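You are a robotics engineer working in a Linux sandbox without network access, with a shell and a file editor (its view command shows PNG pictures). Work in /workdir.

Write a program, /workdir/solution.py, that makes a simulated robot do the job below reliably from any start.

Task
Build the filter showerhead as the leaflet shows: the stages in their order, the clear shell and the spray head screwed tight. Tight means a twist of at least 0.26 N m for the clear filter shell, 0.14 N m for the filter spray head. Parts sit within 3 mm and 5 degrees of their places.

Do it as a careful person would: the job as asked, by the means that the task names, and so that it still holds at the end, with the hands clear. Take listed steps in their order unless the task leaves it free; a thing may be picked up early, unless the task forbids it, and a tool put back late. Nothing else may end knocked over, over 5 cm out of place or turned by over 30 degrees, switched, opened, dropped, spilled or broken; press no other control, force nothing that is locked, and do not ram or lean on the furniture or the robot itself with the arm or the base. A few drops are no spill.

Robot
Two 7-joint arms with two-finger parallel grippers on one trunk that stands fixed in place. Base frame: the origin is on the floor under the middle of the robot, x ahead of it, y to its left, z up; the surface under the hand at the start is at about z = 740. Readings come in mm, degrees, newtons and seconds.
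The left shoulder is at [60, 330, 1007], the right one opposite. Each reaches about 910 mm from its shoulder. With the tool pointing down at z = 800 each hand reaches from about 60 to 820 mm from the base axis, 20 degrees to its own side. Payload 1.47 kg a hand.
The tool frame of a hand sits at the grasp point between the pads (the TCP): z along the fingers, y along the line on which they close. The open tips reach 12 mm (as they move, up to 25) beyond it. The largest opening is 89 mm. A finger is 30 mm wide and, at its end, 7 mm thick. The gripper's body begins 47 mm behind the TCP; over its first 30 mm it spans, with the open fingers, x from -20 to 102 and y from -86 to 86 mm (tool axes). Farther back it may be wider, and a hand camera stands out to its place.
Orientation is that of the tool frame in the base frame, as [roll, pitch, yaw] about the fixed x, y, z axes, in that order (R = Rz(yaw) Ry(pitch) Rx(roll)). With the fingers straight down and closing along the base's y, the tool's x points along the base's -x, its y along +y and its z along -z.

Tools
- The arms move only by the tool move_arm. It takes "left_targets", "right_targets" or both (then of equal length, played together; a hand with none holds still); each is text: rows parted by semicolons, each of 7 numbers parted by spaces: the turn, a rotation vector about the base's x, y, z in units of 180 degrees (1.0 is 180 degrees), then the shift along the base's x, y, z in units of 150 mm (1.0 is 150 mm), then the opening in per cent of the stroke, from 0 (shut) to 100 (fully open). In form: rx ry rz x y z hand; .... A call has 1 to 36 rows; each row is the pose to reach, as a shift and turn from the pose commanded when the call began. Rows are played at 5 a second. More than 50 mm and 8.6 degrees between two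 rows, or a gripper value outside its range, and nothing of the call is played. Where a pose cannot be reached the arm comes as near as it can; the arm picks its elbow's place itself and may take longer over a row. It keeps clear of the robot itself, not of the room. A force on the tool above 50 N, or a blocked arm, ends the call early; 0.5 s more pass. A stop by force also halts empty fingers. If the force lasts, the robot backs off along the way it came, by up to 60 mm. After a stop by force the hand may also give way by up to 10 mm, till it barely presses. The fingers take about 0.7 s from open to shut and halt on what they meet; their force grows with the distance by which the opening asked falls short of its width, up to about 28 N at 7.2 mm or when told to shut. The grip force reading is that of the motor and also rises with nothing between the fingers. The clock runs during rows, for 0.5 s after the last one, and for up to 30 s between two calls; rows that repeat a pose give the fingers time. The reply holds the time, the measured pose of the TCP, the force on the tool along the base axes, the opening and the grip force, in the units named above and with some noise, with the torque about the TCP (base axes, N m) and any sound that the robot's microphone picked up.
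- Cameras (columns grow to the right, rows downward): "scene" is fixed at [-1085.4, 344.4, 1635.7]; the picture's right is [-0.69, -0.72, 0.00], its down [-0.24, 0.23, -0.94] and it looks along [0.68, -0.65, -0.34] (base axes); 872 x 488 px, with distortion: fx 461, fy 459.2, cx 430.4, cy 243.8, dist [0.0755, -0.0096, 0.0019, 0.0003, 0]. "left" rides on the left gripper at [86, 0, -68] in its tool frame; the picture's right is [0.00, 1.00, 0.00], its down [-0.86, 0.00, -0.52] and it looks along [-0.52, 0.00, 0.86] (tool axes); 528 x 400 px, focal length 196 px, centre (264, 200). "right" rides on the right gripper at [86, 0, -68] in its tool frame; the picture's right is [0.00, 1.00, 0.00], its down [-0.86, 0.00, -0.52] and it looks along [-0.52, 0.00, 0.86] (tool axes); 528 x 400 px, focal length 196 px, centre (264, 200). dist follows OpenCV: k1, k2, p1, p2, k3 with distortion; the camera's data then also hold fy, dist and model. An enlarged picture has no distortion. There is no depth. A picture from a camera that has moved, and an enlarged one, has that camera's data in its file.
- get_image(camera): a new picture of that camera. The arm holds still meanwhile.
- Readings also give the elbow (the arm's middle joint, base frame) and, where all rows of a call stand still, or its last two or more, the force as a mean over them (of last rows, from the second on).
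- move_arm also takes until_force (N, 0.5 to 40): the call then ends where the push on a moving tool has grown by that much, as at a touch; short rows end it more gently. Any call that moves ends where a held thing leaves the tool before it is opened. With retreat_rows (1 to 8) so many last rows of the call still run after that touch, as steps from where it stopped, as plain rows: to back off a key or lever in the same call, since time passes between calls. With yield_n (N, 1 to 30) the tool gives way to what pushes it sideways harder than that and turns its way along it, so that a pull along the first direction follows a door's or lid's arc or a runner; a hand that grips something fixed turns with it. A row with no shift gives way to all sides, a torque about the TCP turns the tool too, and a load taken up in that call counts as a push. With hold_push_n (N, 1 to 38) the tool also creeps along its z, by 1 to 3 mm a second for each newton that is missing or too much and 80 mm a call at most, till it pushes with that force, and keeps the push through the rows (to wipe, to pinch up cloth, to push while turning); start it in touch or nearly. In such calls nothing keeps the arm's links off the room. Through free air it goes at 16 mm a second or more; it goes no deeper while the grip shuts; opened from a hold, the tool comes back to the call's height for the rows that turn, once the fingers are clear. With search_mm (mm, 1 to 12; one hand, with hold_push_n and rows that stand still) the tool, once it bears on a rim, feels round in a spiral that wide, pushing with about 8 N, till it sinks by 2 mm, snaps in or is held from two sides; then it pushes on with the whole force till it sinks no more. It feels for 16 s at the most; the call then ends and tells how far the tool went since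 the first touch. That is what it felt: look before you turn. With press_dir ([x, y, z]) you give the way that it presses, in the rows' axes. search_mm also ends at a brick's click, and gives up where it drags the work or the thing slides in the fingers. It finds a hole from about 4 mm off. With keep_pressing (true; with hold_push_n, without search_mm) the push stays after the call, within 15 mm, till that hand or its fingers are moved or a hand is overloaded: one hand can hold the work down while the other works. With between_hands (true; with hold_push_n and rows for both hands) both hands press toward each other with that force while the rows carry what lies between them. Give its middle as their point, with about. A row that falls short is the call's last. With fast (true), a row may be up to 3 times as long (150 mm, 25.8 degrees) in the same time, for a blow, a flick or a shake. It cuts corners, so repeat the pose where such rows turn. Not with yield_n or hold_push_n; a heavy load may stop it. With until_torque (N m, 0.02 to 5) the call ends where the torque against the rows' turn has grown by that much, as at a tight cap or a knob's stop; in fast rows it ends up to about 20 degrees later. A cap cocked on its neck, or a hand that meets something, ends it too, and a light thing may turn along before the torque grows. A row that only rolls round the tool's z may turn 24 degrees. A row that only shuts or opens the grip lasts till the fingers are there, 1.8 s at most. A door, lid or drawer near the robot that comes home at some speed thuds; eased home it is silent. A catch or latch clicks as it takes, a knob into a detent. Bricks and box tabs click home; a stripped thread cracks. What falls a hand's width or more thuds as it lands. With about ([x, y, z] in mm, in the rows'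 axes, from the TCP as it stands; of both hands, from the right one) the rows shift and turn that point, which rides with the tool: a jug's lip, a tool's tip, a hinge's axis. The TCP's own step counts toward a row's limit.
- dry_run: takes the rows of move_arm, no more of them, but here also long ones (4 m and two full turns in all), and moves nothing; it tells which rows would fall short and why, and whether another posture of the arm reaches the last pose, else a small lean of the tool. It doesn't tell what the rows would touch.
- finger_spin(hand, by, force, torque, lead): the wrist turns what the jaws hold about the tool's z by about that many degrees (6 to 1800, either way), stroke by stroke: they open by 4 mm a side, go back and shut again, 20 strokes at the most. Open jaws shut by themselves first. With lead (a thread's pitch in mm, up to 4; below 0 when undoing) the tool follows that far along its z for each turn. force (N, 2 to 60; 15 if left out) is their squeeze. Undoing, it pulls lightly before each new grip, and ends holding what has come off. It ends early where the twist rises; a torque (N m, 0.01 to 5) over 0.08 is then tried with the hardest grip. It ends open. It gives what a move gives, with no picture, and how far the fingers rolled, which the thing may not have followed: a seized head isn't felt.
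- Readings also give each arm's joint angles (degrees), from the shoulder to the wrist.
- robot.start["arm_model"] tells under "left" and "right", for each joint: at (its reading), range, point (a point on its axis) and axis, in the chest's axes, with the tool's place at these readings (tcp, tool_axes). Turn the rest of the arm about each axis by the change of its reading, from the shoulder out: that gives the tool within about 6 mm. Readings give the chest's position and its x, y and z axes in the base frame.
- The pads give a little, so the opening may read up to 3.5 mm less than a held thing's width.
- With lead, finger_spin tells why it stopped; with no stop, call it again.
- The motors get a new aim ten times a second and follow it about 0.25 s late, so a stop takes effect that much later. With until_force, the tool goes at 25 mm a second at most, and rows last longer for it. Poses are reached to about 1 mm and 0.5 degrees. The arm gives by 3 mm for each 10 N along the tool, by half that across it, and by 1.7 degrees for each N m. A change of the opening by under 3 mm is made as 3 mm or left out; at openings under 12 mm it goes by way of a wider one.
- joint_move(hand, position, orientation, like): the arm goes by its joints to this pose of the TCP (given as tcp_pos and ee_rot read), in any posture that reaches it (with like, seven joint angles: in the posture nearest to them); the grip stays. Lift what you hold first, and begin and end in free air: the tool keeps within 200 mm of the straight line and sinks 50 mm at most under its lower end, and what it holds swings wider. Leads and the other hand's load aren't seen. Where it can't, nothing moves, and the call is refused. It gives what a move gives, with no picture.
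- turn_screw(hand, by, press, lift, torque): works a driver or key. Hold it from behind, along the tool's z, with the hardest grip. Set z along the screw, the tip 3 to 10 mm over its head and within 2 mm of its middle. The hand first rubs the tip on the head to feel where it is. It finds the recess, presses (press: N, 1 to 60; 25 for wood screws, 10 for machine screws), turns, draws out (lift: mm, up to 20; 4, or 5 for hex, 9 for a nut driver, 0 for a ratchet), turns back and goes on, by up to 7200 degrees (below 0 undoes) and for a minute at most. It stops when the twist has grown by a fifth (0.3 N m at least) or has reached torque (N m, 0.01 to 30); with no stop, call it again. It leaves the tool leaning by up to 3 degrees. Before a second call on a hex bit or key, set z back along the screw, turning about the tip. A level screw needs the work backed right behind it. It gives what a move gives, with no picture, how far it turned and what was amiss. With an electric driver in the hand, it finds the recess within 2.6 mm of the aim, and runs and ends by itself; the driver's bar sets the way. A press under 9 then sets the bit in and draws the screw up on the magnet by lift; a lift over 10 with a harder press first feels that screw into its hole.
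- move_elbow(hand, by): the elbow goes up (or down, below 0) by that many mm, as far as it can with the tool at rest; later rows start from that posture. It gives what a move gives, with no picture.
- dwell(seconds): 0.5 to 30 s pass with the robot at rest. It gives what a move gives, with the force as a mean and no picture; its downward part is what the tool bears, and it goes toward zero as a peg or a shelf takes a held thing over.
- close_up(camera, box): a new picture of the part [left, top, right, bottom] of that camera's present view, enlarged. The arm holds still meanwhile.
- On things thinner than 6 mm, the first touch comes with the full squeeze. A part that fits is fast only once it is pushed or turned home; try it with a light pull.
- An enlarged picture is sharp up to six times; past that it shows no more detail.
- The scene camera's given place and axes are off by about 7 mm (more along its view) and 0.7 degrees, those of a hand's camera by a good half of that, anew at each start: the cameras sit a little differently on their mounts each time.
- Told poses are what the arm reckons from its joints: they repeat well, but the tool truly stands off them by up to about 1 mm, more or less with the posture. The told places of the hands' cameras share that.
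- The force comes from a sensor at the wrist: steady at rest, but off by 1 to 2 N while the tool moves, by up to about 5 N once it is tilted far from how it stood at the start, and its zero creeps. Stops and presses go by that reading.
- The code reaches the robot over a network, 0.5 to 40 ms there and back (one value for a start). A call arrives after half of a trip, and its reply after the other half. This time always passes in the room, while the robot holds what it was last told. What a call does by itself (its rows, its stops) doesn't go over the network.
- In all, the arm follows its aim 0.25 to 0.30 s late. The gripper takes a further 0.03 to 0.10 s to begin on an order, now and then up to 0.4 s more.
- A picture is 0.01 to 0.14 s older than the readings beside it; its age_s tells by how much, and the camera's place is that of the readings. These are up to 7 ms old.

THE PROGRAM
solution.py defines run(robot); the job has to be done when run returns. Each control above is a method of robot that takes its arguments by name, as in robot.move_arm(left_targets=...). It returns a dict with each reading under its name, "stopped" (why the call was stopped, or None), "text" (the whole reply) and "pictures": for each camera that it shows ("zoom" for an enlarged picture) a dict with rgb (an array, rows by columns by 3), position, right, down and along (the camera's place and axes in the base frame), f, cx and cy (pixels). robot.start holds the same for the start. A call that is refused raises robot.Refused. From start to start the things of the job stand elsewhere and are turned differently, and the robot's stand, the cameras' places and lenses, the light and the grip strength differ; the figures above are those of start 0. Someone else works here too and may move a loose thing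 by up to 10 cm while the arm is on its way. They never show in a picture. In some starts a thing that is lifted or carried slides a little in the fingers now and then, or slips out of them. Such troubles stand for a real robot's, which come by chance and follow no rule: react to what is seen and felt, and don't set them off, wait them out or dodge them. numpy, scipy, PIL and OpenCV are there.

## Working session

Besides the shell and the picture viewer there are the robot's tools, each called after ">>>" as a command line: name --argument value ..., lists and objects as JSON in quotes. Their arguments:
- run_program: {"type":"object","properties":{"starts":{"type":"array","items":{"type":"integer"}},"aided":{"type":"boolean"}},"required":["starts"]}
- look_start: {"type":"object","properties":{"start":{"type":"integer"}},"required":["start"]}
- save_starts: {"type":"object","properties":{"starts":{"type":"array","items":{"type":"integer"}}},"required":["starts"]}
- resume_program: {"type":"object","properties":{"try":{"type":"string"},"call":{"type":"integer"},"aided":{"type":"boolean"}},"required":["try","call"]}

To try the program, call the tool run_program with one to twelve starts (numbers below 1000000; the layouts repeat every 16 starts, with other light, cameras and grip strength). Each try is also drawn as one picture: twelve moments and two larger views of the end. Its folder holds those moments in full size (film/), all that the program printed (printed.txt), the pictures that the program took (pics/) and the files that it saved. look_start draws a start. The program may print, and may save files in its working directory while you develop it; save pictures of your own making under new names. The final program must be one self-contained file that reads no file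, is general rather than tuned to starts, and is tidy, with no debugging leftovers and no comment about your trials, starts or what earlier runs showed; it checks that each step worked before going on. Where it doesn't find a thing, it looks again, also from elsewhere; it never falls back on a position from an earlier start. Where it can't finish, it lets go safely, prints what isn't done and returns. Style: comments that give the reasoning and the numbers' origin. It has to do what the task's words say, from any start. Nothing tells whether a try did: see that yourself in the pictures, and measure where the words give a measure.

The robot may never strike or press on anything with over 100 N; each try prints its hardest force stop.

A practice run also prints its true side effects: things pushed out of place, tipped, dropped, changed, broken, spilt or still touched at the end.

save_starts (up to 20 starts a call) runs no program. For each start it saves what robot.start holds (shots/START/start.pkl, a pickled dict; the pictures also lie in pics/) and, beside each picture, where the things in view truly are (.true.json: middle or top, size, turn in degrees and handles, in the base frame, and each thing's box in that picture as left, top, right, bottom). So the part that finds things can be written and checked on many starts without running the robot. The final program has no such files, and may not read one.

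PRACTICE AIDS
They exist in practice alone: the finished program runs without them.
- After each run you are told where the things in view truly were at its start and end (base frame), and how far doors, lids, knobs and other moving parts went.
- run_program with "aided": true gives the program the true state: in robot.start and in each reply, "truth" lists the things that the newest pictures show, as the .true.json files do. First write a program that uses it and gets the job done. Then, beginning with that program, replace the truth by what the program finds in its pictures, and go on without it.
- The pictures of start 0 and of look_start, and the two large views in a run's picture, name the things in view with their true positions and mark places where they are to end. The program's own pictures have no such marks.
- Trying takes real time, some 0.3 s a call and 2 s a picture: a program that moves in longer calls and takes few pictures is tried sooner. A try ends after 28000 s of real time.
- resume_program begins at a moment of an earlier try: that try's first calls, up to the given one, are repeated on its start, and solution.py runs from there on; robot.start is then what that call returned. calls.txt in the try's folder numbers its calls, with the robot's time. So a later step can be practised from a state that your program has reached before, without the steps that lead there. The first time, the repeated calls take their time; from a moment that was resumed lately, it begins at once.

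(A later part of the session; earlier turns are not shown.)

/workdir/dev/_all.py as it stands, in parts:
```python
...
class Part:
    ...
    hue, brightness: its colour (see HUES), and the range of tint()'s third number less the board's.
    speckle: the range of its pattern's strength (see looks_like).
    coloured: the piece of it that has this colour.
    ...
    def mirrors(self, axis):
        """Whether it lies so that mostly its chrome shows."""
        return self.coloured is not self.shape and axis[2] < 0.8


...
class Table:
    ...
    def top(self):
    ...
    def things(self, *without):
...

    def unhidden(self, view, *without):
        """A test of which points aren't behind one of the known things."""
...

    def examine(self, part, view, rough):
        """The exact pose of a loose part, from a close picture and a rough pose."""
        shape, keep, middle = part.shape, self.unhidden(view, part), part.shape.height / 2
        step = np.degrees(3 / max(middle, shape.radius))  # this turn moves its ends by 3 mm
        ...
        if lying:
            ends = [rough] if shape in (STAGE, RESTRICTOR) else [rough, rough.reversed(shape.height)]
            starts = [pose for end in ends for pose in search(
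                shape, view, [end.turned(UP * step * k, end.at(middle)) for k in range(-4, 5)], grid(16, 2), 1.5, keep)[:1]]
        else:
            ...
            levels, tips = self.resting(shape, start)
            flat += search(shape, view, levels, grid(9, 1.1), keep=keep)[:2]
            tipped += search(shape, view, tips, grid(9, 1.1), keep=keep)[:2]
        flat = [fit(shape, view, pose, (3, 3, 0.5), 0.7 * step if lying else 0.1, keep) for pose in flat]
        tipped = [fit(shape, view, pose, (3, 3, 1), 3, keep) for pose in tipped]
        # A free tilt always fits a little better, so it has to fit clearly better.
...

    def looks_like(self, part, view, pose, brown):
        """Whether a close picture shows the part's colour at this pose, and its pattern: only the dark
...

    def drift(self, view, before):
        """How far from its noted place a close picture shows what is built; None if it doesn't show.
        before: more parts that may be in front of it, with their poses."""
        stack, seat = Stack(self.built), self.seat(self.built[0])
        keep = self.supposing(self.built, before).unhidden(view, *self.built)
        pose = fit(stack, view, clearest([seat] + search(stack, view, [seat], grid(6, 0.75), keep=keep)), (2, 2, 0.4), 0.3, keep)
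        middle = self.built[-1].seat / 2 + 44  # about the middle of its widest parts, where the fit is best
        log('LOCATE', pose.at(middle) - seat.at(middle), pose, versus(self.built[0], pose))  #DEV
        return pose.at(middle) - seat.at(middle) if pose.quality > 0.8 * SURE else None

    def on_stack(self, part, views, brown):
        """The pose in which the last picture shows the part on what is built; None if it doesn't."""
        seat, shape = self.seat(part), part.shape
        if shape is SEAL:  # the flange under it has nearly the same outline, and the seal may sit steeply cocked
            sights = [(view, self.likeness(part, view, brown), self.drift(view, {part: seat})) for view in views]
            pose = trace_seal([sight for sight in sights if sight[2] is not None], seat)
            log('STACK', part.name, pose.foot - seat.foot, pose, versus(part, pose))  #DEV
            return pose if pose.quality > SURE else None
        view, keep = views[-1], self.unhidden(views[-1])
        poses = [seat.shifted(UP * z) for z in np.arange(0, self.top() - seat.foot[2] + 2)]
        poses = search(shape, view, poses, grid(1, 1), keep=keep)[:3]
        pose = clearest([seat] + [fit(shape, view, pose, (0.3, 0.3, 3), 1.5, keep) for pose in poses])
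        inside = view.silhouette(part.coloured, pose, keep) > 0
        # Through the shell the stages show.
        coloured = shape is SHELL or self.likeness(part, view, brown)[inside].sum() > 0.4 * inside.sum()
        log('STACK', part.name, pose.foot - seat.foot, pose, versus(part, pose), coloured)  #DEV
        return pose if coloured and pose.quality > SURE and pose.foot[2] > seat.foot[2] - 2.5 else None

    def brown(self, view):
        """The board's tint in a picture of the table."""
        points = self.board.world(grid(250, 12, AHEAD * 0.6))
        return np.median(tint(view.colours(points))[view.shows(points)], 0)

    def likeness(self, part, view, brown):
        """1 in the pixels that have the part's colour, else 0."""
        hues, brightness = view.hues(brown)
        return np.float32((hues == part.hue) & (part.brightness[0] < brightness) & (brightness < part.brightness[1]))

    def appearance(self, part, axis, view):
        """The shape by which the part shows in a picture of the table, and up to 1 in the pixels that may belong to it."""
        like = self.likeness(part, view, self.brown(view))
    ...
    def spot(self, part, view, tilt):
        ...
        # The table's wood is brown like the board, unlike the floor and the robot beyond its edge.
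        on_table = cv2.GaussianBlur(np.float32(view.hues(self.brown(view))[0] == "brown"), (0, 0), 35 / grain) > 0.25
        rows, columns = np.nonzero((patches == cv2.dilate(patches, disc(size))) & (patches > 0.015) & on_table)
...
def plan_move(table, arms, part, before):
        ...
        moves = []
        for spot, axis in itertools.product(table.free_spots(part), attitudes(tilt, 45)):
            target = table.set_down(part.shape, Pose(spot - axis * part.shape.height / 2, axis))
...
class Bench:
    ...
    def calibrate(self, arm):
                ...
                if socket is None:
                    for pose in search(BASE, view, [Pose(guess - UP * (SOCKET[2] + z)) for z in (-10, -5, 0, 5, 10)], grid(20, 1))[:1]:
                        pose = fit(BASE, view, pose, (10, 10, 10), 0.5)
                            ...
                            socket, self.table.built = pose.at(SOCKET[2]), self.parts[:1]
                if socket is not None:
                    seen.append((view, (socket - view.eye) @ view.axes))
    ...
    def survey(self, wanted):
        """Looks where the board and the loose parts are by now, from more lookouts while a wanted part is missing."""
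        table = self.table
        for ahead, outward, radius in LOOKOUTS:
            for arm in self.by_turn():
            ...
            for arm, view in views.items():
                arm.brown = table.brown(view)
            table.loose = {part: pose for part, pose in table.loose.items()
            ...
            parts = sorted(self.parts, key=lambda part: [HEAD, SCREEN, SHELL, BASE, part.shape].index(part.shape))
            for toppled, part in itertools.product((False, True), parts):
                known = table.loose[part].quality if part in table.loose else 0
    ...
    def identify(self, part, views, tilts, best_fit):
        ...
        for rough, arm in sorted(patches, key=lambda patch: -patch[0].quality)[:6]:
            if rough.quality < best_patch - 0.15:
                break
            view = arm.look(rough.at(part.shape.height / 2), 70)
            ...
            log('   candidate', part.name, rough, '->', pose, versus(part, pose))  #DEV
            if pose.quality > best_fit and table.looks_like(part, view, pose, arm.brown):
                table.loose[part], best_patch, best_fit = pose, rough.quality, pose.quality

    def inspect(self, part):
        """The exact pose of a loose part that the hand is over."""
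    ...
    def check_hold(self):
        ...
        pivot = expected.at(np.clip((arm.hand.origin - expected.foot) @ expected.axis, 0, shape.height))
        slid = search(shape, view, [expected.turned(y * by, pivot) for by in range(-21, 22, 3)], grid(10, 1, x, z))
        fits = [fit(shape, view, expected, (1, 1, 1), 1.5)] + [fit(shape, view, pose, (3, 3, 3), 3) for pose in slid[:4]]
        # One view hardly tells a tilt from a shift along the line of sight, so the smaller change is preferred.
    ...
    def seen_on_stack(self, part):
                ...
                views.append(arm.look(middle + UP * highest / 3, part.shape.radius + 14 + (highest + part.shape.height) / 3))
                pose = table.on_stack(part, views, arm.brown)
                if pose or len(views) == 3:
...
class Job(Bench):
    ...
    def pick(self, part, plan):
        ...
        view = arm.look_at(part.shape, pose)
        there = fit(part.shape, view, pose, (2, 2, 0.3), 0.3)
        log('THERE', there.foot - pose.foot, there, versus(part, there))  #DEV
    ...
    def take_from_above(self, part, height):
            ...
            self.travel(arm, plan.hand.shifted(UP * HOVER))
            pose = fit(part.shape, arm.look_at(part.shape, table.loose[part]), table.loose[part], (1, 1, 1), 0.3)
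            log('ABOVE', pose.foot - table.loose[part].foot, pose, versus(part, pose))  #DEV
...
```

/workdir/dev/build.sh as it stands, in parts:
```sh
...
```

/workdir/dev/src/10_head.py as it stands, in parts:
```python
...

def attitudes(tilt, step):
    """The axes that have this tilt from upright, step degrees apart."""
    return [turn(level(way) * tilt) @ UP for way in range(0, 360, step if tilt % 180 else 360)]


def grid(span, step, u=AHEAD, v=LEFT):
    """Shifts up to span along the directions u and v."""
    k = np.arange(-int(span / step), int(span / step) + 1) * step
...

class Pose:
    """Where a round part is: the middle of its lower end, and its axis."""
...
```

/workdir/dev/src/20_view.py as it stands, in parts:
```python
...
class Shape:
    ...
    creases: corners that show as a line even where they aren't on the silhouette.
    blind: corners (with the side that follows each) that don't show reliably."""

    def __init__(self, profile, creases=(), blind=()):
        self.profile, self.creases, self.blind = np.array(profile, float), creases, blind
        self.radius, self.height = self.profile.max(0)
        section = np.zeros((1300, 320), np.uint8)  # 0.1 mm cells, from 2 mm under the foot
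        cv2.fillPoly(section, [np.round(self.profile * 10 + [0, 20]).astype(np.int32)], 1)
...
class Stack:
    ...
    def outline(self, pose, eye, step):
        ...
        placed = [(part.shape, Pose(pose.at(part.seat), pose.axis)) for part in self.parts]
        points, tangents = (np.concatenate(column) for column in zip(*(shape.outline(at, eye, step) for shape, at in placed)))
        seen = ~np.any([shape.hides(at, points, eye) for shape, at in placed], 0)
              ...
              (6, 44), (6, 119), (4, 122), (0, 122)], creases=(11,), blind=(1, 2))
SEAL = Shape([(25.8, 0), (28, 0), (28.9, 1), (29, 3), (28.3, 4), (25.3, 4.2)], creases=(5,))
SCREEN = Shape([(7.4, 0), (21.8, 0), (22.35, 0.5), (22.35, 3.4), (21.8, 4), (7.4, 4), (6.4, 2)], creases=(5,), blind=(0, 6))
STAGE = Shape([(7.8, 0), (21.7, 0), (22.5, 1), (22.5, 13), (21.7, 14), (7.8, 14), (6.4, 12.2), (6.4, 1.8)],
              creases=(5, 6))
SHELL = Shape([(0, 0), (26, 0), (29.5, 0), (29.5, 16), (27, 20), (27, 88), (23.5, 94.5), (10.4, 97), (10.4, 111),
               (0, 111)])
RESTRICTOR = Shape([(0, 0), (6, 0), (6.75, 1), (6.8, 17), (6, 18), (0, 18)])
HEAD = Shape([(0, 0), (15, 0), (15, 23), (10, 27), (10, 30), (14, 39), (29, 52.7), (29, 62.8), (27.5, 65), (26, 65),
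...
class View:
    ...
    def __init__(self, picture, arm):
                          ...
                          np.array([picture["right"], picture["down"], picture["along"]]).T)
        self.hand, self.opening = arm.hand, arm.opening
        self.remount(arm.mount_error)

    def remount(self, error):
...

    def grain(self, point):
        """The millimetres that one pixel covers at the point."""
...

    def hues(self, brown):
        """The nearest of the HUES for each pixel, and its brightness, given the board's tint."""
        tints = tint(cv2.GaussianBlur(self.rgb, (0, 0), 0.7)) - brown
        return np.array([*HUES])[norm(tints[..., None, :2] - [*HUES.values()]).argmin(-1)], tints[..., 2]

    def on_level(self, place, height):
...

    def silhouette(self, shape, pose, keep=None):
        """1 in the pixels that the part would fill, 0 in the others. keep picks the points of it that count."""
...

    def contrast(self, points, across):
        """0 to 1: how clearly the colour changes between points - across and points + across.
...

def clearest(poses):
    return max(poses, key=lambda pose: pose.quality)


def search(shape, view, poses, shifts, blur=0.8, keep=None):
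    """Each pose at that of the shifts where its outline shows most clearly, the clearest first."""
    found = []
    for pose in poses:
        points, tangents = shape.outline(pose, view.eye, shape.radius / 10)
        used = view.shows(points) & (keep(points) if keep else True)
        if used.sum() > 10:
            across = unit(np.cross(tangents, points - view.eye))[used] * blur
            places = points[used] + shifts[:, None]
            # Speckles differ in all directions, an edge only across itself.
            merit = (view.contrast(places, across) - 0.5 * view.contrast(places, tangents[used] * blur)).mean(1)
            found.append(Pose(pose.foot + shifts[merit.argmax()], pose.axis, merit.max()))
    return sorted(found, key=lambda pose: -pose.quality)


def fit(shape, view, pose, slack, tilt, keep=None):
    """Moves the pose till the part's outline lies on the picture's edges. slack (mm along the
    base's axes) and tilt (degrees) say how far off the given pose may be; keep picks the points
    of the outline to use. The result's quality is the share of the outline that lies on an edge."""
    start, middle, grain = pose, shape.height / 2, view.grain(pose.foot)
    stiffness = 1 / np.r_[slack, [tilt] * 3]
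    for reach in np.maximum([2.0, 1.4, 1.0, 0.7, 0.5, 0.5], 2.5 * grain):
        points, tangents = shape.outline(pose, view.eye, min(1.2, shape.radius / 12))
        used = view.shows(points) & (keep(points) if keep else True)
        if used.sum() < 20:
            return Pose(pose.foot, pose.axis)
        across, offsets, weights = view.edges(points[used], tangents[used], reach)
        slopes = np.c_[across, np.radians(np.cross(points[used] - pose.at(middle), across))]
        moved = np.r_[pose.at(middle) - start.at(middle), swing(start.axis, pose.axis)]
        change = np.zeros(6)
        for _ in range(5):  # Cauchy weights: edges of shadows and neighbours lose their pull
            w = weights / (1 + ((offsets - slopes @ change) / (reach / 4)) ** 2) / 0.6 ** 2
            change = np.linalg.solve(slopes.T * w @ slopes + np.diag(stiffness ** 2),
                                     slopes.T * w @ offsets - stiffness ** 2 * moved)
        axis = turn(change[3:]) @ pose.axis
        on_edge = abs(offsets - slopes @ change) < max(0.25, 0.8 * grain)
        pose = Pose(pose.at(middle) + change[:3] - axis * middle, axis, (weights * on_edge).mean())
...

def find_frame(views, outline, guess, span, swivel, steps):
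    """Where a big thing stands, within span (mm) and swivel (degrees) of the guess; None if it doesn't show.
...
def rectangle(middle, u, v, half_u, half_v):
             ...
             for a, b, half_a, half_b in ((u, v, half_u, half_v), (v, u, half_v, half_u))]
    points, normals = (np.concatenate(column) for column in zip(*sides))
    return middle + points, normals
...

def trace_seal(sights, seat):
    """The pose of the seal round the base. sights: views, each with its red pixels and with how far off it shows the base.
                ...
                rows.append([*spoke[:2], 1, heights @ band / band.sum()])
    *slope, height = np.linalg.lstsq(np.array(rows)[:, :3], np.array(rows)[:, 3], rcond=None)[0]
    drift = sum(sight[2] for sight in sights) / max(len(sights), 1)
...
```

View /workdir/runs/063_start92/film.png

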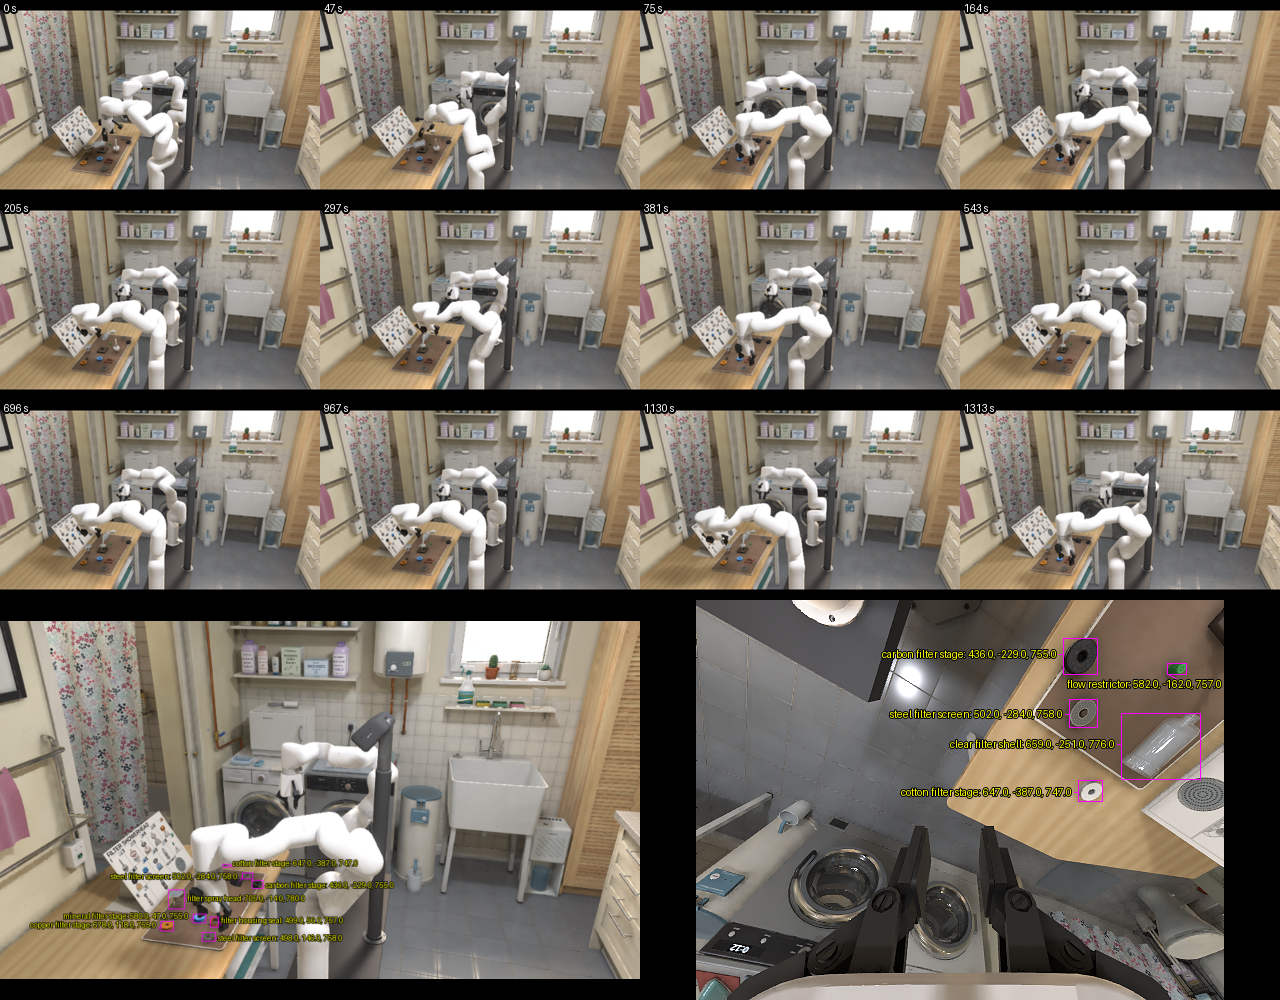

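```bash
cd /workdir/dev; python t29.py 63 | cut -c1-200; grep -h -c "picture" ../runs/063_*/log.txt | tr '\n' ' '; for s in 80 81 82 83 86 88 90 91 93 94 95; do echo -n "$s: "; grep -c LOWERED ../runs/063_start$s/log.txt; done | tr '\n' ' '; ls ../runs/054_start68 ../runs/062_start68; ls ../shots/0
```

```text
063:80 [ 1  0 12] t1 10.9 10.5 10.3 8.6 9.6 7.8 3.3 0.4 -0.4 -> [0 0 0] t0
063:81 [ 1  0 11] t4 9.9 9.2 9.3 9.0 5.0 2.0 -0.0 -0.1 -> [0 0 0] t0
063:82 [ 0  0 11] t3 9.0 8.8 8.8 8.9 8.8 5.8 3.6 -0.1 -1.6 -> [0 0 0] t0
063:83 [-1  0  9] t4 9.2 7.7 4.8 2.3 0.2 0.9 -> [0 0 0] t0
063:86 [ 0  0 10] t3 10.0 9.5 9.5 8.8 9.2 5.3 1.6 -0.2 -0.1 -> [1 1 0] t0
063:88 [ 0  0 12] t2 9.0 8.8 8.6 6.3 1.7 0.0 -0.6 -> [0 0 0] t0
063:90 [ 1  0 12] t4 10.3 10.6 10.1 5.4 9.4 6.3 2.7 0.5 -0.3 -> [0 0 0] t0
063:91 [ 0  0 10] t3 8.8 9.0 6.1 1.8 -1.0 0.3 -> [1 1 0] t0
063:93 [ 0  0 10] t5 9.8 8.8 8.5 8.2 4.5 1.7 -0.2 0.0 -> [1 0 0] t0
063:94 [ 0  1 10] t6 10.8 9.1 9.9 8.6 4.9 3.2 0.1 1.1 -> [0 0 0] t0
063:95 [ 0  0 11] t5 10.3 9.3 6.7 4.2 2.5 0.9 0.4 -> [1 0 0] t0
123 137 131 120 120 117 135 135 465 128 122 124 80: 13 81: 11 82: 11 83: 12 86: 11 88: 10 90: 15 91: 11 93: 15 94: 11 95: 11 ../runs/054_start68:
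calls.txt
film.png
log.txt
printed.txt
solution.py
views.pkl

../runs/062_start68:
calls.txt
film.png
log.txt
printed.txt
solution.py
views.pkl
pics
start.pkl
```

```bash
cd /workdir/dev; cat > /tmp/e.py <<'E'
from ed import *
# ---- View: things that hide, board's tint
rep(V,'''        self.hand, self.opening = arm.hand, arm.opening
        self.remount(arm.mount_error)
''','''        self.hand, self.opening, self.brown = arm.hand, arm.opening, arm.brown
        self.things = []
        self.remount(arm.mount_error)

    def among(self, things):
        """This view, with the parts (and their poses) that may hide others in it."""
        other = copy.copy(self)
        other.things = things
        return other
''')
rep(V,'''    def hues(self, brown):
        """The nearest of the HUES for each pixel, and its brightness, given the board's tint."""
        tints = tint(cv2.GaussianBlur(self.rgb, (0, 0), 0.7)) - brown
        return np.array([*HUES])[norm(tints[..., None, :2] - [*HUES.values()]).argmin(-1)], tints[..., 2]
''','''    def hues(self):
        """The nearest of the HUES for each pixel, and its brightness over the board's."""
        tints = tint(cv2.GaussianBlur(self.rgb, (0, 0), 0.7)) - self.brown
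        return np.array([*HUES])[norm(tints[..., None, :2] - [*HUES.values()]).argmin(-1)], tints[..., 2]

    def likeness(self, part):
        """1 in the pixels that have the part's colour, else 0."""
        hues, brightness = self.hues()
        return np.float32((hues == part.hue) & (part.brightness[0] < brightness) & (brightness < part.brightness[1]))
''')
sub(V,'    def silhouette(','    def contrast(','''    def unhidden(self, points):
        """Which points aren't behind one of the things."""
        seen = np.ones(points.shape[:-1], bool)
        for part, pose in self.things:
            if norm(np.cross(pose.at(part.shape.height / 2) - self.eye, unit(points - self.eye))).min() < 70:
                seen &= ~part.shape.hides(pose, points, self.eye)
        return seen

    def shows(self, points):
        """Which points are inside the picture, and neither behind the camera's own hand nor behind a thing."""
        return self.covers(points) & ~behind_hand(self.hand, self.opening, self.eye, points) & self.unhidden(points)

    def silhouette(self, shape, pose):
        """1 in the pixels that the part would fill, 0 in the others."""
        points = shape.cloud(pose, 1.5)
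        columns, rows = self.project(points[self.covers(points) & self.unhidden(points)]).astype(int).T
        mask = np.zeros(self.rgb.shape[:2], np.uint8)
        mask[rows, columns] = 1
        return cv2.morphologyEx(mask, cv2.MORPH_CLOSE, disc(1 + 1.5 / self.grain(pose.foot)))

    def outline(self, shape, pose, step):
        """Points and tangents of those of the part's edges that the picture should show."""
        points, tangents = shape.outline(pose, self.eye, step)
        seen = self.shows(points)
        return points[seen], tangents[seen]

    def clearness(self, shape, pose, shifts, blur):
        """How clearly the part's outline shows, give or take blur (mm), at each shift of the pose."""
        points, tangents = self.outline(shape, pose, max(shape.radius / 10, blur))
        if len(points) <= 10:
            return np.full(len(shifts), -1.0)
        across, places = unit(np.cross(tangents, points - self.eye)), points + shifts[:, None]
        # Speckles differ in all directions, an edge only across itself.
        return (self.contrast(places, across * blur) - 0.5 * self.contrast(places, tangents * blur)).mean(1)

''')
sub(V,'def clearest(poses):','def find_frame(','''def clearest(poses):
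    return max(poses, key=lambda pose: pose.quality)


def search(shape, views, poses, shifts, blur=0.8):
    """Each pose at that of the shifts where its outline shows most clearly, the clearest first."""
    found, glides = [], []
    for view in views:  # shifts along the line of sight look alike, so one stands for all of them
        across = basis(unit(poses[0].foot - view.eye))[:, :2]
        glides.append(np.unique(np.round(shifts @ across / blur) @ [1, 1j], return_index=True, return_inverse=True)[1:])
    for pose in poses:
        merit = np.mean([view.clearness(shape, pose, shifts[first], blur)[alike]
                         for view, (first, alike) in zip(views, glides)], 0)
        found.append(Pose(pose.foot + shifts[merit.argmax()], pose.axis, merit.max()))
    return sorted(found, key=lambda pose: -pose.quality)


def fit(shape, views, pose, slack, tilt):
    """Moves the pose till the part's outline lies on the pictures' edges. slack (mm along the base's axes)
    and tilt (degrees) say how far off the given pose may be.
    The result's quality is the share of the outline that lies on an edge."""
    start, middle, grain = pose, shape.height / 2, max(view.grain(pose.foot) for view in views)
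    stiffness = 1 / np.r_[slack, [tilt] * 3]
    for reach in np.maximum([2.0, 1.4, 1.0, 0.7, 0.5, 0.5], 2.5 * grain):
        outlines = [view.outline(shape, pose, min(1.2, shape.radius / 12)) for view in views]
        if min(len(points) for points, _ in outlines) < 20:
            return Pose(pose.foot, pose.axis)
        points, across, offsets, weights = joined((outline[0], *view.edges(*outline, reach))
                                                  for view, outline in zip(views, outlines))
        slopes = np.c_[across, np.radians(np.cross(points - pose.at(middle), across))]
        moved = np.r_[pose.at(middle) - start.at(middle), swing(start.axis, pose.axis)]
        change = np.zeros(6)
        for _ in range(5):  # Cauchy weights: edges of shadows and neighbours lose their pull
            w = weights / (1 + ((offsets - slopes @ change) / (reach / 4)) ** 2) / 0.6 ** 2
            change = np.linalg.solve(slopes.T * w @ slopes + np.diag(stiffness ** 2),
                                     slopes.T * w @ offsets - stiffness ** 2 * moved)
        axis = turn(change[3:]) @ pose.axis
        on_edge = abs(offsets - slopes @ change) < max(0.25, 0.8 * grain)
        pose = Pose(pose.at(middle) + change[:3] - axis * middle, axis, (weights * on_edge).mean())
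    return pose


def find_freely(shape, views, point, span):
    """The pose of a part that may lean any way, with its middle within span (mm) of the point.
    It takes pictures from several sides. The search goes from coarse to fine."""
    middle = shape.height / 2
    size = max(middle, shape.radius)
    blur = min(shape.radius / 5, 5)
    step = np.degrees(2.5 * blur / size)  # a turn that leaves the outline within about blur of one that is tried
    axes = [axis for tilt in np.linspace(0, 180, int(180 / step) + 2) for axis in attitudes(tilt, step)]
    poses = search(shape, views, [Pose(point - axis * middle, axis) for axis in axes], cube(span, blur), blur)
    fits = []
    for pose in poses[:6]:
        for share in (0.5, 0.25):
            near = [pose.turned(by, pose.at(middle)) for by in grid(step * share, step * share, *basis(pose.axis).T[:2])]
            pose = search(shape, views, near, cube(3 * blur * share, blur * share), blur * share)[0]
        fits.append(fit(shape, views, pose, (3, 3, 3), 4))
    log('   free', *fits)  #DEV
    return clearest(fits)


''')
rep(V,'''points, tangents = (np.concatenate(column) for column in zip(*(shape.outline(at, eye, step) for shape, at in placed)))''','''points, tangents = joined(shape.outline(at, eye, step) for shape, at in placed)''')
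rep(V,'''    points, normals = (np.concatenate(column) for column in zip(*sides))''','''    points, normals = joined(sides)''')
sub(V,'def trace_seal(','    *slope, height','''def trace_seal(seal, sights, seat):
    """The pose of the seal round the base. sights: views, each with how far off it shows the base.
    Each tells how high the red band runs on the side that faces it; it takes two for a full quality."""
    heights, rows = np.arange(-5, 24, 0.25), [np.zeros(4)]
    for view, drift in sights:
        red = view.likeness(seal)
        for spoke in level(bearing(view.eye - seat.foot) + np.arange(-50, 51, 10)) * 27.1:
            points = seat.at(heights[:, None] + 2) + spoke + drift
            band = view.shows(points).all() and red[tuple(view.project(points).astype(int).T[::-1])]
            if np.sum(band) > 8:
                rows.append([*spoke[:2], 1, heights @ band / band.sum()])
''')
rep(V,'sum(sight[2] for sight in sights)','sum(drift for _, drift in sights)')
sub(H,'def attitudes(','def grid(','''def attitudes(tilt, step):
    """The axes that have this tilt from upright, at most step degrees apart."""
    count = int(np.ceil(360 * np.sin(np.radians(tilt)) / step - 0.01)) or 1
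    return [turn(level(way) * tilt) @ UP for way in np.arange(count) * 360 / count]


''')
rep(H,'''class Pose:''','''def cube(span, step):
    """Shifts up to span in all three directions."""
    return np.concatenate([grid(span, step) + lift for lift in np.unique(grid(span, step, UP, 0 * UP), axis=0)])


def joined(rows):
    """Joins the arrays that stand in the same column of these rows."""
    return [np.concatenate(column) for column in zip(*rows)]


class Pose:''')
# ---- Table
sub(T,'    def unhidden(','    def examine(','')
rep(T,'shape, keep, middle = part.shape, self.unhidden(view, part), part.shape.height / 2','shape, views, middle = part.shape, [view.among(self.things(part))], part.shape.height / 2')
rep(T,'''                shape, view, [end.turned(UP * step * k, end.at(middle)) for k in range(-4, 5)], grid(16, 2), 1.5, keep)[:1]]''','''                shape, views, [end.turned(UP * step * k, end.at(middle)) for k in range(-4, 5)], grid(16, 2), 1.5)[:1]]''')
rep(T,'search(shape, view, levels, grid(9, 1.1), keep=keep)','search(shape, views, levels, grid(9, 1.1))')
rep(T,'tipped += search(shape, view, tips, grid(9, 1.1), keep=keep)[:2]','tipped += search(shape, views, tips, grid(9, 1.1))[:2] if tips else []')
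rep(T,'fit(shape, view, pose, (3, 3, 0.5), 0.7 * step if lying else 0.1, keep)','fit(shape, views, pose, (3, 3, 0.5), 0.7 * step if lying else 0.1)')
rep(T,'fit(shape, view, pose, (3, 3, 1), 3, keep)','fit(shape, views, pose, (3, 3, 1), 3)')
sub(T,'    def looks_like(','    def grain(self','''    def drift(self, view, before):
        """How far from its noted place a close picture shows what is built; None if it doesn't show.
        before: more parts that may be in front of it, with their poses."""
        stack, seat, views = Stack(self.built), self.seat(self.built[0]), [view.among([*{**self.loose, **before}.items()])]
        pose = fit(stack, views, search(stack, views, [seat], grid(6, 0.75))[0], (2, 2, 0.4), 0.3)
        middle = self.built[-1].seat / 2 + 44  # about the middle of its widest parts, where the fit is best
        log('LOCATE', pose.at(middle) - seat.at(middle), pose, versus(self.built[0], pose))  #DEV
        return pose.at(middle) - seat.at(middle) if pose.quality > 0.8 * SURE else None

    def on_stack(self, part, views):
        """The pose in which the last picture shows the part on what is built; None if it doesn't."""
        seat, shape = self.seat(part), part.shape
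        if shape is SEAL:  # the flange under it has nearly the same outline, and the seal may sit steeply cocked
            sights = [(view, self.drift(view, {part: seat})) for view in views]
            pose = trace_seal(part, [(view, drift) for view, drift in sights if drift is not None], seat)
            log('STACK', part.name, pose.foot - seat.foot, pose, versus(part, pose))  #DEV
            return pose if pose.quality > SURE else None
        view = views[-1].among(self.things())
        poses = [seat.shifted(UP * z) for z in np.arange(0, self.top() - seat.foot[2] + 2)]
        pose = clearest(fit(shape, [view], pose, (0.3, 0.3, 3), 1.5) for pose in search(shape, [view], poses, grid(1, 1))[:3])
        inside = view.silhouette(part.coloured, pose) > 0
        coloured = shape is SHELL or view.likeness(part)[inside].sum() > 0.4 * inside.sum()  # the stages show through the shell
        log('STACK', part.name, pose.foot - seat.foot, pose, versus(part, pose), coloured)  #DEV
        return pose if coloured and pose.quality > SURE and pose.foot[2] > seat.foot[2] - 2.5 else None

    def brown(self, view):
        """The board's tint in a picture of the table."""
        points = self.board.world(grid(250, 12, AHEAD * 0.6))
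        return np.median(tint(view.colours(points))[view.shows(points)], 0)

    def appearance(self, part, axis, view):
        """The shape by which the part shows in a picture of the table, and up to 1 in the pixels that may belong to it."""
        like = view.likeness(part)
        if not part.mirrors(axis):
            return part.coloured, like
        # Chrome has no colour of its own, but unlike shadows and edges its gleams vary in every direction.
        size = 3 + int(4 / self.grain(view))
        gleams = cv2.cornerMinEigenVal(np.float32(view.hues()[1]), size)
        gleams = np.float32(gleams > max(0.025 ** 2, 6 * np.percentile(gleams, 40)))  # well over the sensor's grain
        return part.shape, np.maximum(like, 0.7 * cv2.erode(cv2.dilate(gleams, disc(size)), disc(1.5 * size)))

''')
rep(T,'view.hues(self.brown(view))[0]','view.hues()[0]')
rep(P,'''        return self.coloured is not self.shape and axis[2] < 0.8
''','''        return self.coloured is not self.shape and axis[2] < 0.9

    def looks_right(self, view, pose):
        """Whether a close picture shows its colour at this pose, and its pattern: only the dark
        holes tell a steel screen from the cotton stage. For chrome, the outline has to do."""
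        millimetre = 1 / view.grain(pose.foot)
        inside = cv2.erode(view.silhouette(self.coloured, pose), disc(millimetre)) > 0
        if self.mirrors(pose.axis) or not inside.any():
            return self.mirrors(pose.axis)
        brightness = tint(view.rgb)[..., 2]
        dark, light = np.percentile((brightness - cv2.GaussianBlur(brightness, (0, 0), millimetre))[inside], [20, 80])
        log('     like', view.likeness(self)[inside].mean().round(2), 'speckle', (light - dark).round(3))  #DEV
        return view.likeness(self)[inside].mean() > 0.5 and self.speckle[0] <= light - dark < self.speckle[1]
''')
rep(P,'(see looks_like)','(see looks_right)')
rep(L,'itertools.product(table.free_spots(part), attitudes(tilt, 45))','itertools.product(table.free_spots(part), attitudes(tilt, 45))')
# ---- Bench
sub(B,'''                    for pose in search(BASE, view''','''                if socket is not None:''','''                    poses = [Pose(guess - UP * (SOCKET[2] + z)) for z in (-10, -5, 0, 5, 10)]
                    pose = fit(BASE, [view], search(BASE, [view], poses, grid(20, 1))[0], (10, 10, 10), 0.5)
                    log('   base in socket?', pose)  #DEV
                    if pose.quality > 0.6:
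                        socket, self.table.built = pose.at(SOCKET[2]), self.parts[:1]
''')
rep(B,'arm.brown = table.brown(view)','arm.brown = view.brown = table.brown(view)')
rep(B,'table.looks_like(part, view, pose, arm.brown)','part.looks_right(view, pose)')
rep(B,'table.on_stack(part, views, arm.brown)','table.on_stack(part, views)')
rep(B,'search(shape, view, [expected.turned','search(shape, [view], [expected.turned')
rep(B,'fits = [fit(shape, view, expected, (1, 1, 1), 1.5)] + [fit(shape, view, pose,','fits = [fit(shape, [view], expected, (1, 1, 1), 1.5)] + [fit(shape, [view], pose,')
rep(J,'there = fit(part.shape, view, pose','there = fit(part.shape, [view], pose')
rep(J,'fit(part.shape, arm.look_at(part.shape, table.loose[part]), table','fit(part.shape, [arm.look_at(part.shape, table.loose[part])], table')
E
PYTHONPATH=. python /tmp/e.py; sh build.sh; grep -n "keep\|unhidden" src/*.py | cut -c1-150
```

```text
unknown attrs: []
unused: ['find_freely'] ['find_freely']
src/20_view.py:182:    def unhidden(self, points):
src/20_view.py:192:        return self.covers(points) & ~behind_hand(self.hand, self.opening, self.eye, points) & self.unhidden(points)
src/20_view.py:197:        columns, rows = self.project(points[self.covers(points) & self.unhidden(points)]).astype(int).T
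src/30_arm.py:120:        """Whether the pose is within the last joint's range, keeps the wrist away from
src/50_plan.py:7:    MARGINS = {2: 80, 4: 45, 8: 15, 15: 0}  # mm kept from other things: the cost of keeping no more
src/50_plan.py:32:        """How far the points may sink and still keep this margin."""
src/55_bench.py:34:                # A repeated pose keeps the lagging arm from cutting the corner.
src/90_dev.py:5:DEV = dict(n=0, truth={}, views=[], file=open('log.txt', 'w'), t=time.time(), keep=True)
```

```bash
cd /workdir/dev; cat > /tmp/e.py <<'E'
from ed import *
import re
sub(V,'def search(','def fit(','''def search(shape, view, poses, shifts, blur=0.8):
    """Each pose at that of the shifts where its outline shows most clearly, the clearest first."""
    merits = [view.clearness(shape, pose, shifts, blur) for pose in poses]
    return ranked(poses, shifts, merits)


def triangulate(shape, views, poses, span, blur):
    """As search, for shifts up to span in all three directions and for several pictures together."""
    shifts, merits = cube(span, blur), 0
    for view in views:  # only the part of a shift that lies across the line of sight shows
        across = basis(unit(poses[0].at(shape.height / 2) - view.eye))[:, :2]
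        cells, index = np.unique(np.round(shifts @ across / blur), axis=0, return_inverse=True)
        merits = merits + np.array([view.clearness(shape, pose, cells @ across.T * blur, blur)[index.ravel()] for pose in poses])
    return ranked(poses, shifts, merits)


''')
rep(V,'''def search(''','''def ranked(poses, shifts, merits):
    found = [Pose(pose.foot + shifts[merit.argmax()], pose.axis, merit.max()) for pose, merit in zip(poses, merits)]
    return sorted(found, key=lambda pose: -pose.quality)


def search(''')
rep(V,'''    merits = [view.clearness(shape, pose, shifts, blur) for pose in poses]
    return ranked(poses, shifts, merits)
''','''    return ranked(poses, shifts, [view.clearness(shape, pose, shifts, blur) for pose in poses])
''')
rep(V,'search(shape, views, [Pose(point - axis * middle, axis) for axis in axes], cube(span, blur), blur)','triangulate(shape, views, [Pose(point - axis * middle, axis) for axis in axes], span, blur)')
rep(V,'search(shape, views, near, cube(3 * blur * share, blur * share), blur * share)','triangulate(shape, views, near, 3.01 * blur * share, blur * share)')
rep(T,'shape, views, middle = part.shape, [view.among(self.things(part))],','shape, view, middle = part.shape, view.among(self.things(part)),')
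rep(T,'                shape, views, [end','                shape, view, [end')
rep(T,'search(shape, views, levels','search(shape, view, levels')
rep(T,'search(shape, views, tips, grid(9, 1.1))[:2] if tips else []','search(shape, view, tips, grid(9, 1.1))[:2]')
rep(T,'fit(shape, views, pose, (3','fit(shape, [view], pose, (3')
rep(T,'''stack, seat, views = Stack(self.built), self.seat(self.built[0]), [view.among([*{**self.loose, **before}.items()])]
        pose = fit(stack, views, search(stack, views, [seat]''','''stack, seat, view = Stack(self.built), self.seat(self.built[0]), view.among({**self.loose, **before}.items())
        pose = fit(stack, [view], search(stack, view, [seat]''')
rep(T,'search(shape, [view], poses','search(shape, view, poses')
rep(B,'search(BASE, [view]','search(BASE, view')
rep(B,'search(shape, [view]','search(shape, view')
rep(B,'''    def inspect(self, part):''','''    def look_round(self, part, point):
        """Seeks a part that may lean on something near the point, in pictures from three sides."""
        table, views = self.table, []
        arm = self.use(self.arms[int(point[1] < 0)])
        for winding in (30, 150, 270):
            if self.vantage(point[None], [viewpoint(point, tool(arm.sign * (winding + by), lean), distance)
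                                          for distance in (320, 400) for lean in (0, -12) for by in (0, 25, -25)]):
                views.append(arm.look(point, 45 + max(part.shape.radius, part.shape.height / 2)).among(table.things(part)))
        pose = find_freely(part.shape, views, point, 30) if len(views) > 1 else Pose(point)
        log('ROUND', part.name, pose, versus(part, pose))  #DEV
        if pose.quality > SURE and any(part.looks_right(view, pose) for view in views):
            table.loose[part] = pose

    def inspect(self, part):''')
E
PYTHONPATH=. python /tmp/e.py; cat > x4.py <<'E'
def _build(self):
    for p in self.parts[:1]+self.parts[3:4]+self.parts[7:]:
        point = np.array([607., -85, 812]) if p is self.parts[0] else self.table.loose[p].at(p.shape.height/2) + [12,-14,8]
        t=time.process_time(); self.look_round(p, point); log('CPU', time.process_time()-t)
    raise SystemError
Job.build = _build
E
python resume.py 63 92 122 x4.py
```

```text
unknown attrs: []
unused: [] []
```

>>> resume_program --try "063_start92" --call 122 --aided true

```text
start 92: the program ran to its end; ended at 346 s after 29 calls; force stops 0; side effects: none; picture: runs/064_start92/film.png
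truly, at the start (base frame, mm): shower filter base middle [491.0, -80.0, 809.0], turned 139.0 degrees; filter housing seal middle [499.0, 56.0, 757.0], turned -90.0 degrees; steel filter screen middle [498.0, 146.0, 758.0], turned -90.0 degrees; cotton filter stage middle [647.0, -387.0, 747.0], turned 178.0 degrees; copper filter stage middle [678.0, 118.0, 755.0], turned -147.0 degrees; carbon filter stage middle [436.0, -229.0, 755.0], turned -109.0 degrees; mineral filter stage middle [580.0, 47.0, 755.0], turned 83.0 degrees; steel filter screen middle [502.0, -284.0, 758.0], turned -90.0 degrees; flow restrictor middle [582.0, -162.0, 757.0], turned -112.0 degrees; clear filter shell middle [666.0, -115.0, 776.0], turned 41.0 degrees; filter spray head middle [705.0, -14.0, 780.0], turned 127.0 degrees; brown work board middle [585.0, -68.0, 752.0], turned -90.0 degrees
truly, at the end (base frame, mm): shower filter base middle [612.0, -99.0, 814.0], turned 156.0 degrees; filter housing seal middle [499.0, 56.0, 757.0], turned -90.0 degrees; steel filter screen middle [498.0, 146.0, 758.0], turned -90.0 degrees; cotton filter stage middle [647.0, -387.0, 747.0], turned 178.0 degrees; copper filter stage middle [678.0, 118.0, 755.0], turned -147.0 degrees; carbon filter stage middle [436.0, -229.0, 755.0], turned -109.0 degrees; mineral filter stage middle [580.0, 47.0, 755.0], turned 83.0 degrees; steel filter screen middle [502.0, -284.0, 758.0], turned -90.0 degrees; flow restrictor middle [582.0, -162.0, 757.0], turned -112.0 degrees; clear filter shell middle [659.0, -251.0, 776.0], turned 28.0 degrees; filter spray head middle [705.0, -14.0, 780.0], turned 127.0 degrees; brown work board middle [585.0, -68.0, 752.0], turned -90.0 degrees; shower filter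 leaflet middle [893.0, -152.0, 873.0], turned -89.0 degrees
truly, parts that move: heated towel rail switch slides from 0 (shut) to 13 (open) mm: 0 at the start, 0 to 0 on the way, 0 at the end
151 calls 12 pictures 88 s, cpu 29
```

```bash
cd /workdir/dev; grep -E "ROUND|CPU|CRASH|free|like" -A0 ../runs/064_start92/log.txt | grep -v '^--' | sed 's/ ax/ /g' | cut -c1-330; grep -A12 CRASH ../runs/064_start92/log.txt | tail -8
```

```text
#130    free [609.6 -65.6 764.1] [ 0.04 -0.55  0.83] q0.80 [609.6 -65.6 764. ] [ 0.04 -0.55  0.83] q0.80 [609.6 -65.6 764.1] [ 0.04 -0.55  0.83] q0.80 [609.6 -65.6 764.1] [ 0.04 -0.55  0.83] q0.80 [609.6 -65.6 764.1] [ 0.04 -0.55  0.83] q0.79 [612.5 -68.9 761.1] [-0.03 -0.45  0.89] q0.45
#130 ROUND base [609.6 -65.6 764. ] [ 0.04 -0.55  0.83] q0.80 ERR[ 0.3 -0.1  0.9] true tilt 34 yaw 156.0
#130 CPU 9.350122754
#137    free [ 648.2 -386.5  740. ] [-0.01  0.01  1.  ] q0.78 [ 648.1 -386.5  740. ] [-0.    0.01  1.  ] q0.78 [ 648.1 -386.5  740. ] [-0.01  0.    1.  ] q0.79 [ 648.2 -386.5  740. ] [-0.01  0.    1.  ] q0.79 [ 648.1 -386.5  740. ] [-0.  0.  1.] q0.79 [ 648.1 -386.4  753.9] [ 0.   -0.01 -1.  ] q0.77
#137 ROUND cotton stage [ 648.2 -386.5  740. ] [-0.01  0.    1.  ] q0.79 ERR[1.1 0.6 0. ] true tilt 0 yaw 178.0
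#137      like 1.0 speckle 0.079
#137 CPU 2.9403029509999996
#144    free [ 502.4 -284.2  760.6] [ 0.08  0.03 -1.  ] q0.47 [ 502.7 -283.5  755.4] [ 0.01 -0.01  1.  ] q0.63 [ 508.1 -311.3  791.7] [ 0.   -0.93  0.37] q0.45 [ 502.8 -284.2  759.2] [-0.02  0.06 -1.  ] q0.56 [ 502.3 -284.2  760.5] [ 0.08  0.03 -1.  ] q0.48 [ 502.7 -283.5  755.4] [ 0.01 -0.01  1.  ] q0.62
#144 ROUND upper screen [ 502.7 -283.5  755.4] [ 0.01 -0.01  1.  ] q0.63 ERR[ 0.7  0.5 -0.6] true tilt 0 yaw -90.0
#144      like 0.81 speckle 0.594
#144 CPU 2.3182336600000006
#144 ROUND shell [ 671.4 -265.2  784.2] [0. 0. 1.] q0.00 ERR[ 12.4 -14.2  63.7] true tilt 92 yaw 28.0
#144 CPU 0.1372357529999988
#151    free [ 582.3 -161.8  747.4] [-0.01 -0.    1.  ] q0.76 [ 582.1 -161.8  765.6] [ 0.02  0.   -1.  ] q0.75 [ 582.3 -161.8  747.4] [-0.02  0.    1.  ] q0.75 [ 582.  -161.8  765.5] [ 0.02 -0.   -1.  ] q0.75 [ 582.  -161.8  765.5] [ 0.02  0.   -1.  ] q0.73 [ 582.3 -161.8  747.4] [-0.02 -0.    1.  ] q0.75
#151 ROUND restrictor [ 582.3 -161.8  747.4] [-0.01 -0.    1.  ] q0.76 ERR[ 0.2  0.2 -0.6] true tilt 0 yaw -112.0
#151      like 1.0 speckle 0.148
#151 CPU 13.557198515
#151 ROUND spray head [716.6 -27.4 788.5] [0. 0. 1.] q0.00 ERR[ 11.6 -13.4  41. ] true tilt 0 yaw 127.0
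#151 CPU 0.13989540500000075
```

```bash
cd /workdir/dev; cat > /tmp/e.py <<'E'
from ed import *
rep(V,'''    blind: corners (with the side that follows each) that don't show reliably."""

    def __init__(self, profile, creases=(), blind=()):
        self.profile, self.creases, self.blind = np.array(profile, float), creases, blind
''','''    blind: corners (with the side that follows each) that don't show reliably.
    reversible: its outline is the same either way up."""

    def __init__(self, profile, creases=(), blind=(), reversible=False):
        self.profile, self.creases, self.blind, self.reversible = np.array(profile, float), creases, blind, reversible
''')
rep(V,'(25.3, 4.2)], creases=(5,))','(25.3, 4.2)], creases=(5,), reversible=True)')
rep(V,'(6.4, 2)], creases=(5,), blind=(0, 6))','(6.4, 2)],\n               creases=(5,), blind=(0, 6), reversible=True)')
rep(V,'              creases=(5, 6))','              creases=(5, 6), reversible=True)')
rep(V,'(6, 18), (0, 18)])','(6, 18), (0, 18)], reversible=True)')
rep(T,'if shape in (STAGE, RESTRICTOR) else','if shape.reversible else')
sub(V,'''    middle = shape.height / 2
    size = max(middle''','''    poses = triangulate(''','''    middle, blur, steepest = shape.height / 2, np.clip(shape.radius / 6, 2.5, 5), 90 if shape.reversible else 180
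    step = np.degrees(2.5 * blur / max(middle, shape.radius))  # one of the tried outlines then lies within about blur
    axes = [axis for tilt in np.linspace(0, steepest, int(steepest / step) + 2) for axis in attitudes(tilt, step)]
''')
sub(B,'''        for winding in (30, 150, 270):''','''        pose = find_freely''','''        hands = [viewpoint(point, tool(arm.sign * winding, lean), distance)
                 for distance in (320, 400) for lean in (0, -20) for winding in range(0, 300, 20)]
        while len(views) < 3 and self.vantage(point[None], hands):
            views.append(arm.look(point, 45 + max(part.shape.radius, part.shape.height / 2)).among(table.things(part)))
            hands = [hand for hand in hands if angle(hand.world(CAMERA.origin) - point, views[-1].eye - point) > 36]
''')
sub(B,'''            for toppled, part in itertools''','''    def look_round(''','''            patches = collections.defaultdict(list)
            for toppled, part in itertools.product((False, True), parts):
                known = table.loose[part].quality if part in table.loose else 0
                if part not in (*table.built, self.arm.part) and known < SURE + 0.1:
                    # A single picture is trusted less where a toppled part is concerned, which can lie in many ways.
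                    tilts, needed = (part.tilts[1:], SURE + 0.2) if toppled else (part.tilts[:1], SURE - 0.05)
                    patches[part] += self.identify(part, views, tilts, max(known, needed))
            for part in wanted:
                points = [rough.at(part.shape.height / 2) for rough in sorted(patches[part], key=lambda rough: -rough.quality)]
                points = [point for point in points if all(norm(point - other) > 30 for other in tried[part])]
                if points and part not in table.loose:
                    tried[part].append(points[0])
                    self.look_round(part, points[0])
            if all(part in table.loose for part in wanted):
                return

    def identify(self, part, views, tilts, best_fit):
        """Takes a close look at the patches that might be the part, and notes the best if it beats best_fit.
        Returns their rough poses."""
        table, best_patch = self.table, 0
        patches = [(rough, arm) for arm, view in views.items() for tilt in tilts for rough in table.spot(part, view, tilt)]
        for rough, arm in sorted(patches, key=lambda patch: -patch[0].quality)[:4]:
            if rough.quality < best_patch - 0.15:
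                break
            view = arm.look(rough.at(part.shape.height / 2), 70)
            pose = table.examine(part, view, rough)
            pose.quality -= 0.1 * sum(norm(other.foot - pose.foot) < 8 for other in table.refuted[part])
            log('   candidate', part.name, rough, '->', pose, versus(part, pose))  #DEV
            if pose.quality > best_fit and part.looks_right(view, pose):
                table.loose[part], best_patch, best_fit = pose, rough.quality, pose.quality
        return [rough for rough, _ in patches]

''')
rep(B,'''        table = self.table
        for ahead, outward, radius in LOOKOUTS:''','''        table, tried = self.table, collections.defaultdict(list)
        for ahead, outward, radius in LOOKOUTS:''')
rep(B,'[:4]:\n            if rough.quality <','[:6]:\n            if rough.quality <')
E
PYTHONPATH=. python /tmp/e.py; echo "LAST='base'" > x6.py; python resume.py 63 92 122 x6.py
```

```text
unknown attrs: []
unused: ['LAST'] []
```

>>> resume_program --try "063_start92" --call 122 --aided true

```text
start 92: the program ran to its end; ended at 410 s after 85 calls; force stops 0; side effects: none; picture: runs/065_start92/film.png
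truly, at the start (base frame, mm): shower filter base middle [491.0, -80.0, 809.0], turned 139.0 degrees; filter housing seal middle [499.0, 56.0, 757.0], turned -90.0 degrees; steel filter screen middle [498.0, 146.0, 758.0], turned -90.0 degrees; cotton filter stage middle [647.0, -387.0, 747.0], turned 178.0 degrees; copper filter stage middle [678.0, 118.0, 755.0], turned -147.0 degrees; carbon filter stage middle [436.0, -229.0, 755.0], turned -109.0 degrees; mineral filter stage middle [580.0, 47.0, 755.0], turned 83.0 degrees; steel filter screen middle [502.0, -284.0, 758.0], turned -90.0 degrees; flow restrictor middle [582.0, -162.0, 757.0], turned -112.0 degrees; clear filter shell middle [666.0, -115.0, 776.0], turned 41.0 degrees; filter spray head middle [705.0, -14.0, 780.0], turned 127.0 degrees; brown work board middle [585.0, -68.0, 752.0], turned -90.0 degrees
truly, at the end (base frame, mm): shower filter base middle [610.0, -68.0, 809.0], turned 150.0 degrees; filter housing seal middle [499.0, 56.0, 757.0], turned -90.0 degrees; steel filter screen middle [498.0, 146.0, 758.0], turned -90.0 degrees; cotton filter stage middle [647.0, -387.0, 747.0], turned 178.0 degrees; copper filter stage middle [678.0, 118.0, 755.0], turned -147.0 degrees; carbon filter stage middle [436.0, -229.0, 755.0], turned -109.0 degrees; mineral filter stage middle [580.0, 47.0, 755.0], turned 83.0 degrees; steel filter screen middle [502.0, -284.0, 758.0], turned -90.0 degrees; flow restrictor middle [582.0, -162.0, 757.0], turned -112.0 degrees; clear filter shell middle [659.0, -251.0, 776.0], turned 28.0 degrees; filter spray head middle [705.0, -14.0, 780.0], turned 127.0 degrees; brown work board middle [585.0, -68.0, 752.0], turned -90.0 degrees; shower filter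 leaflet middle [893.0, -152.0, 873.0], turned -89.0 degrees
207 calls 38 pictures 194 s, cpu 43
```

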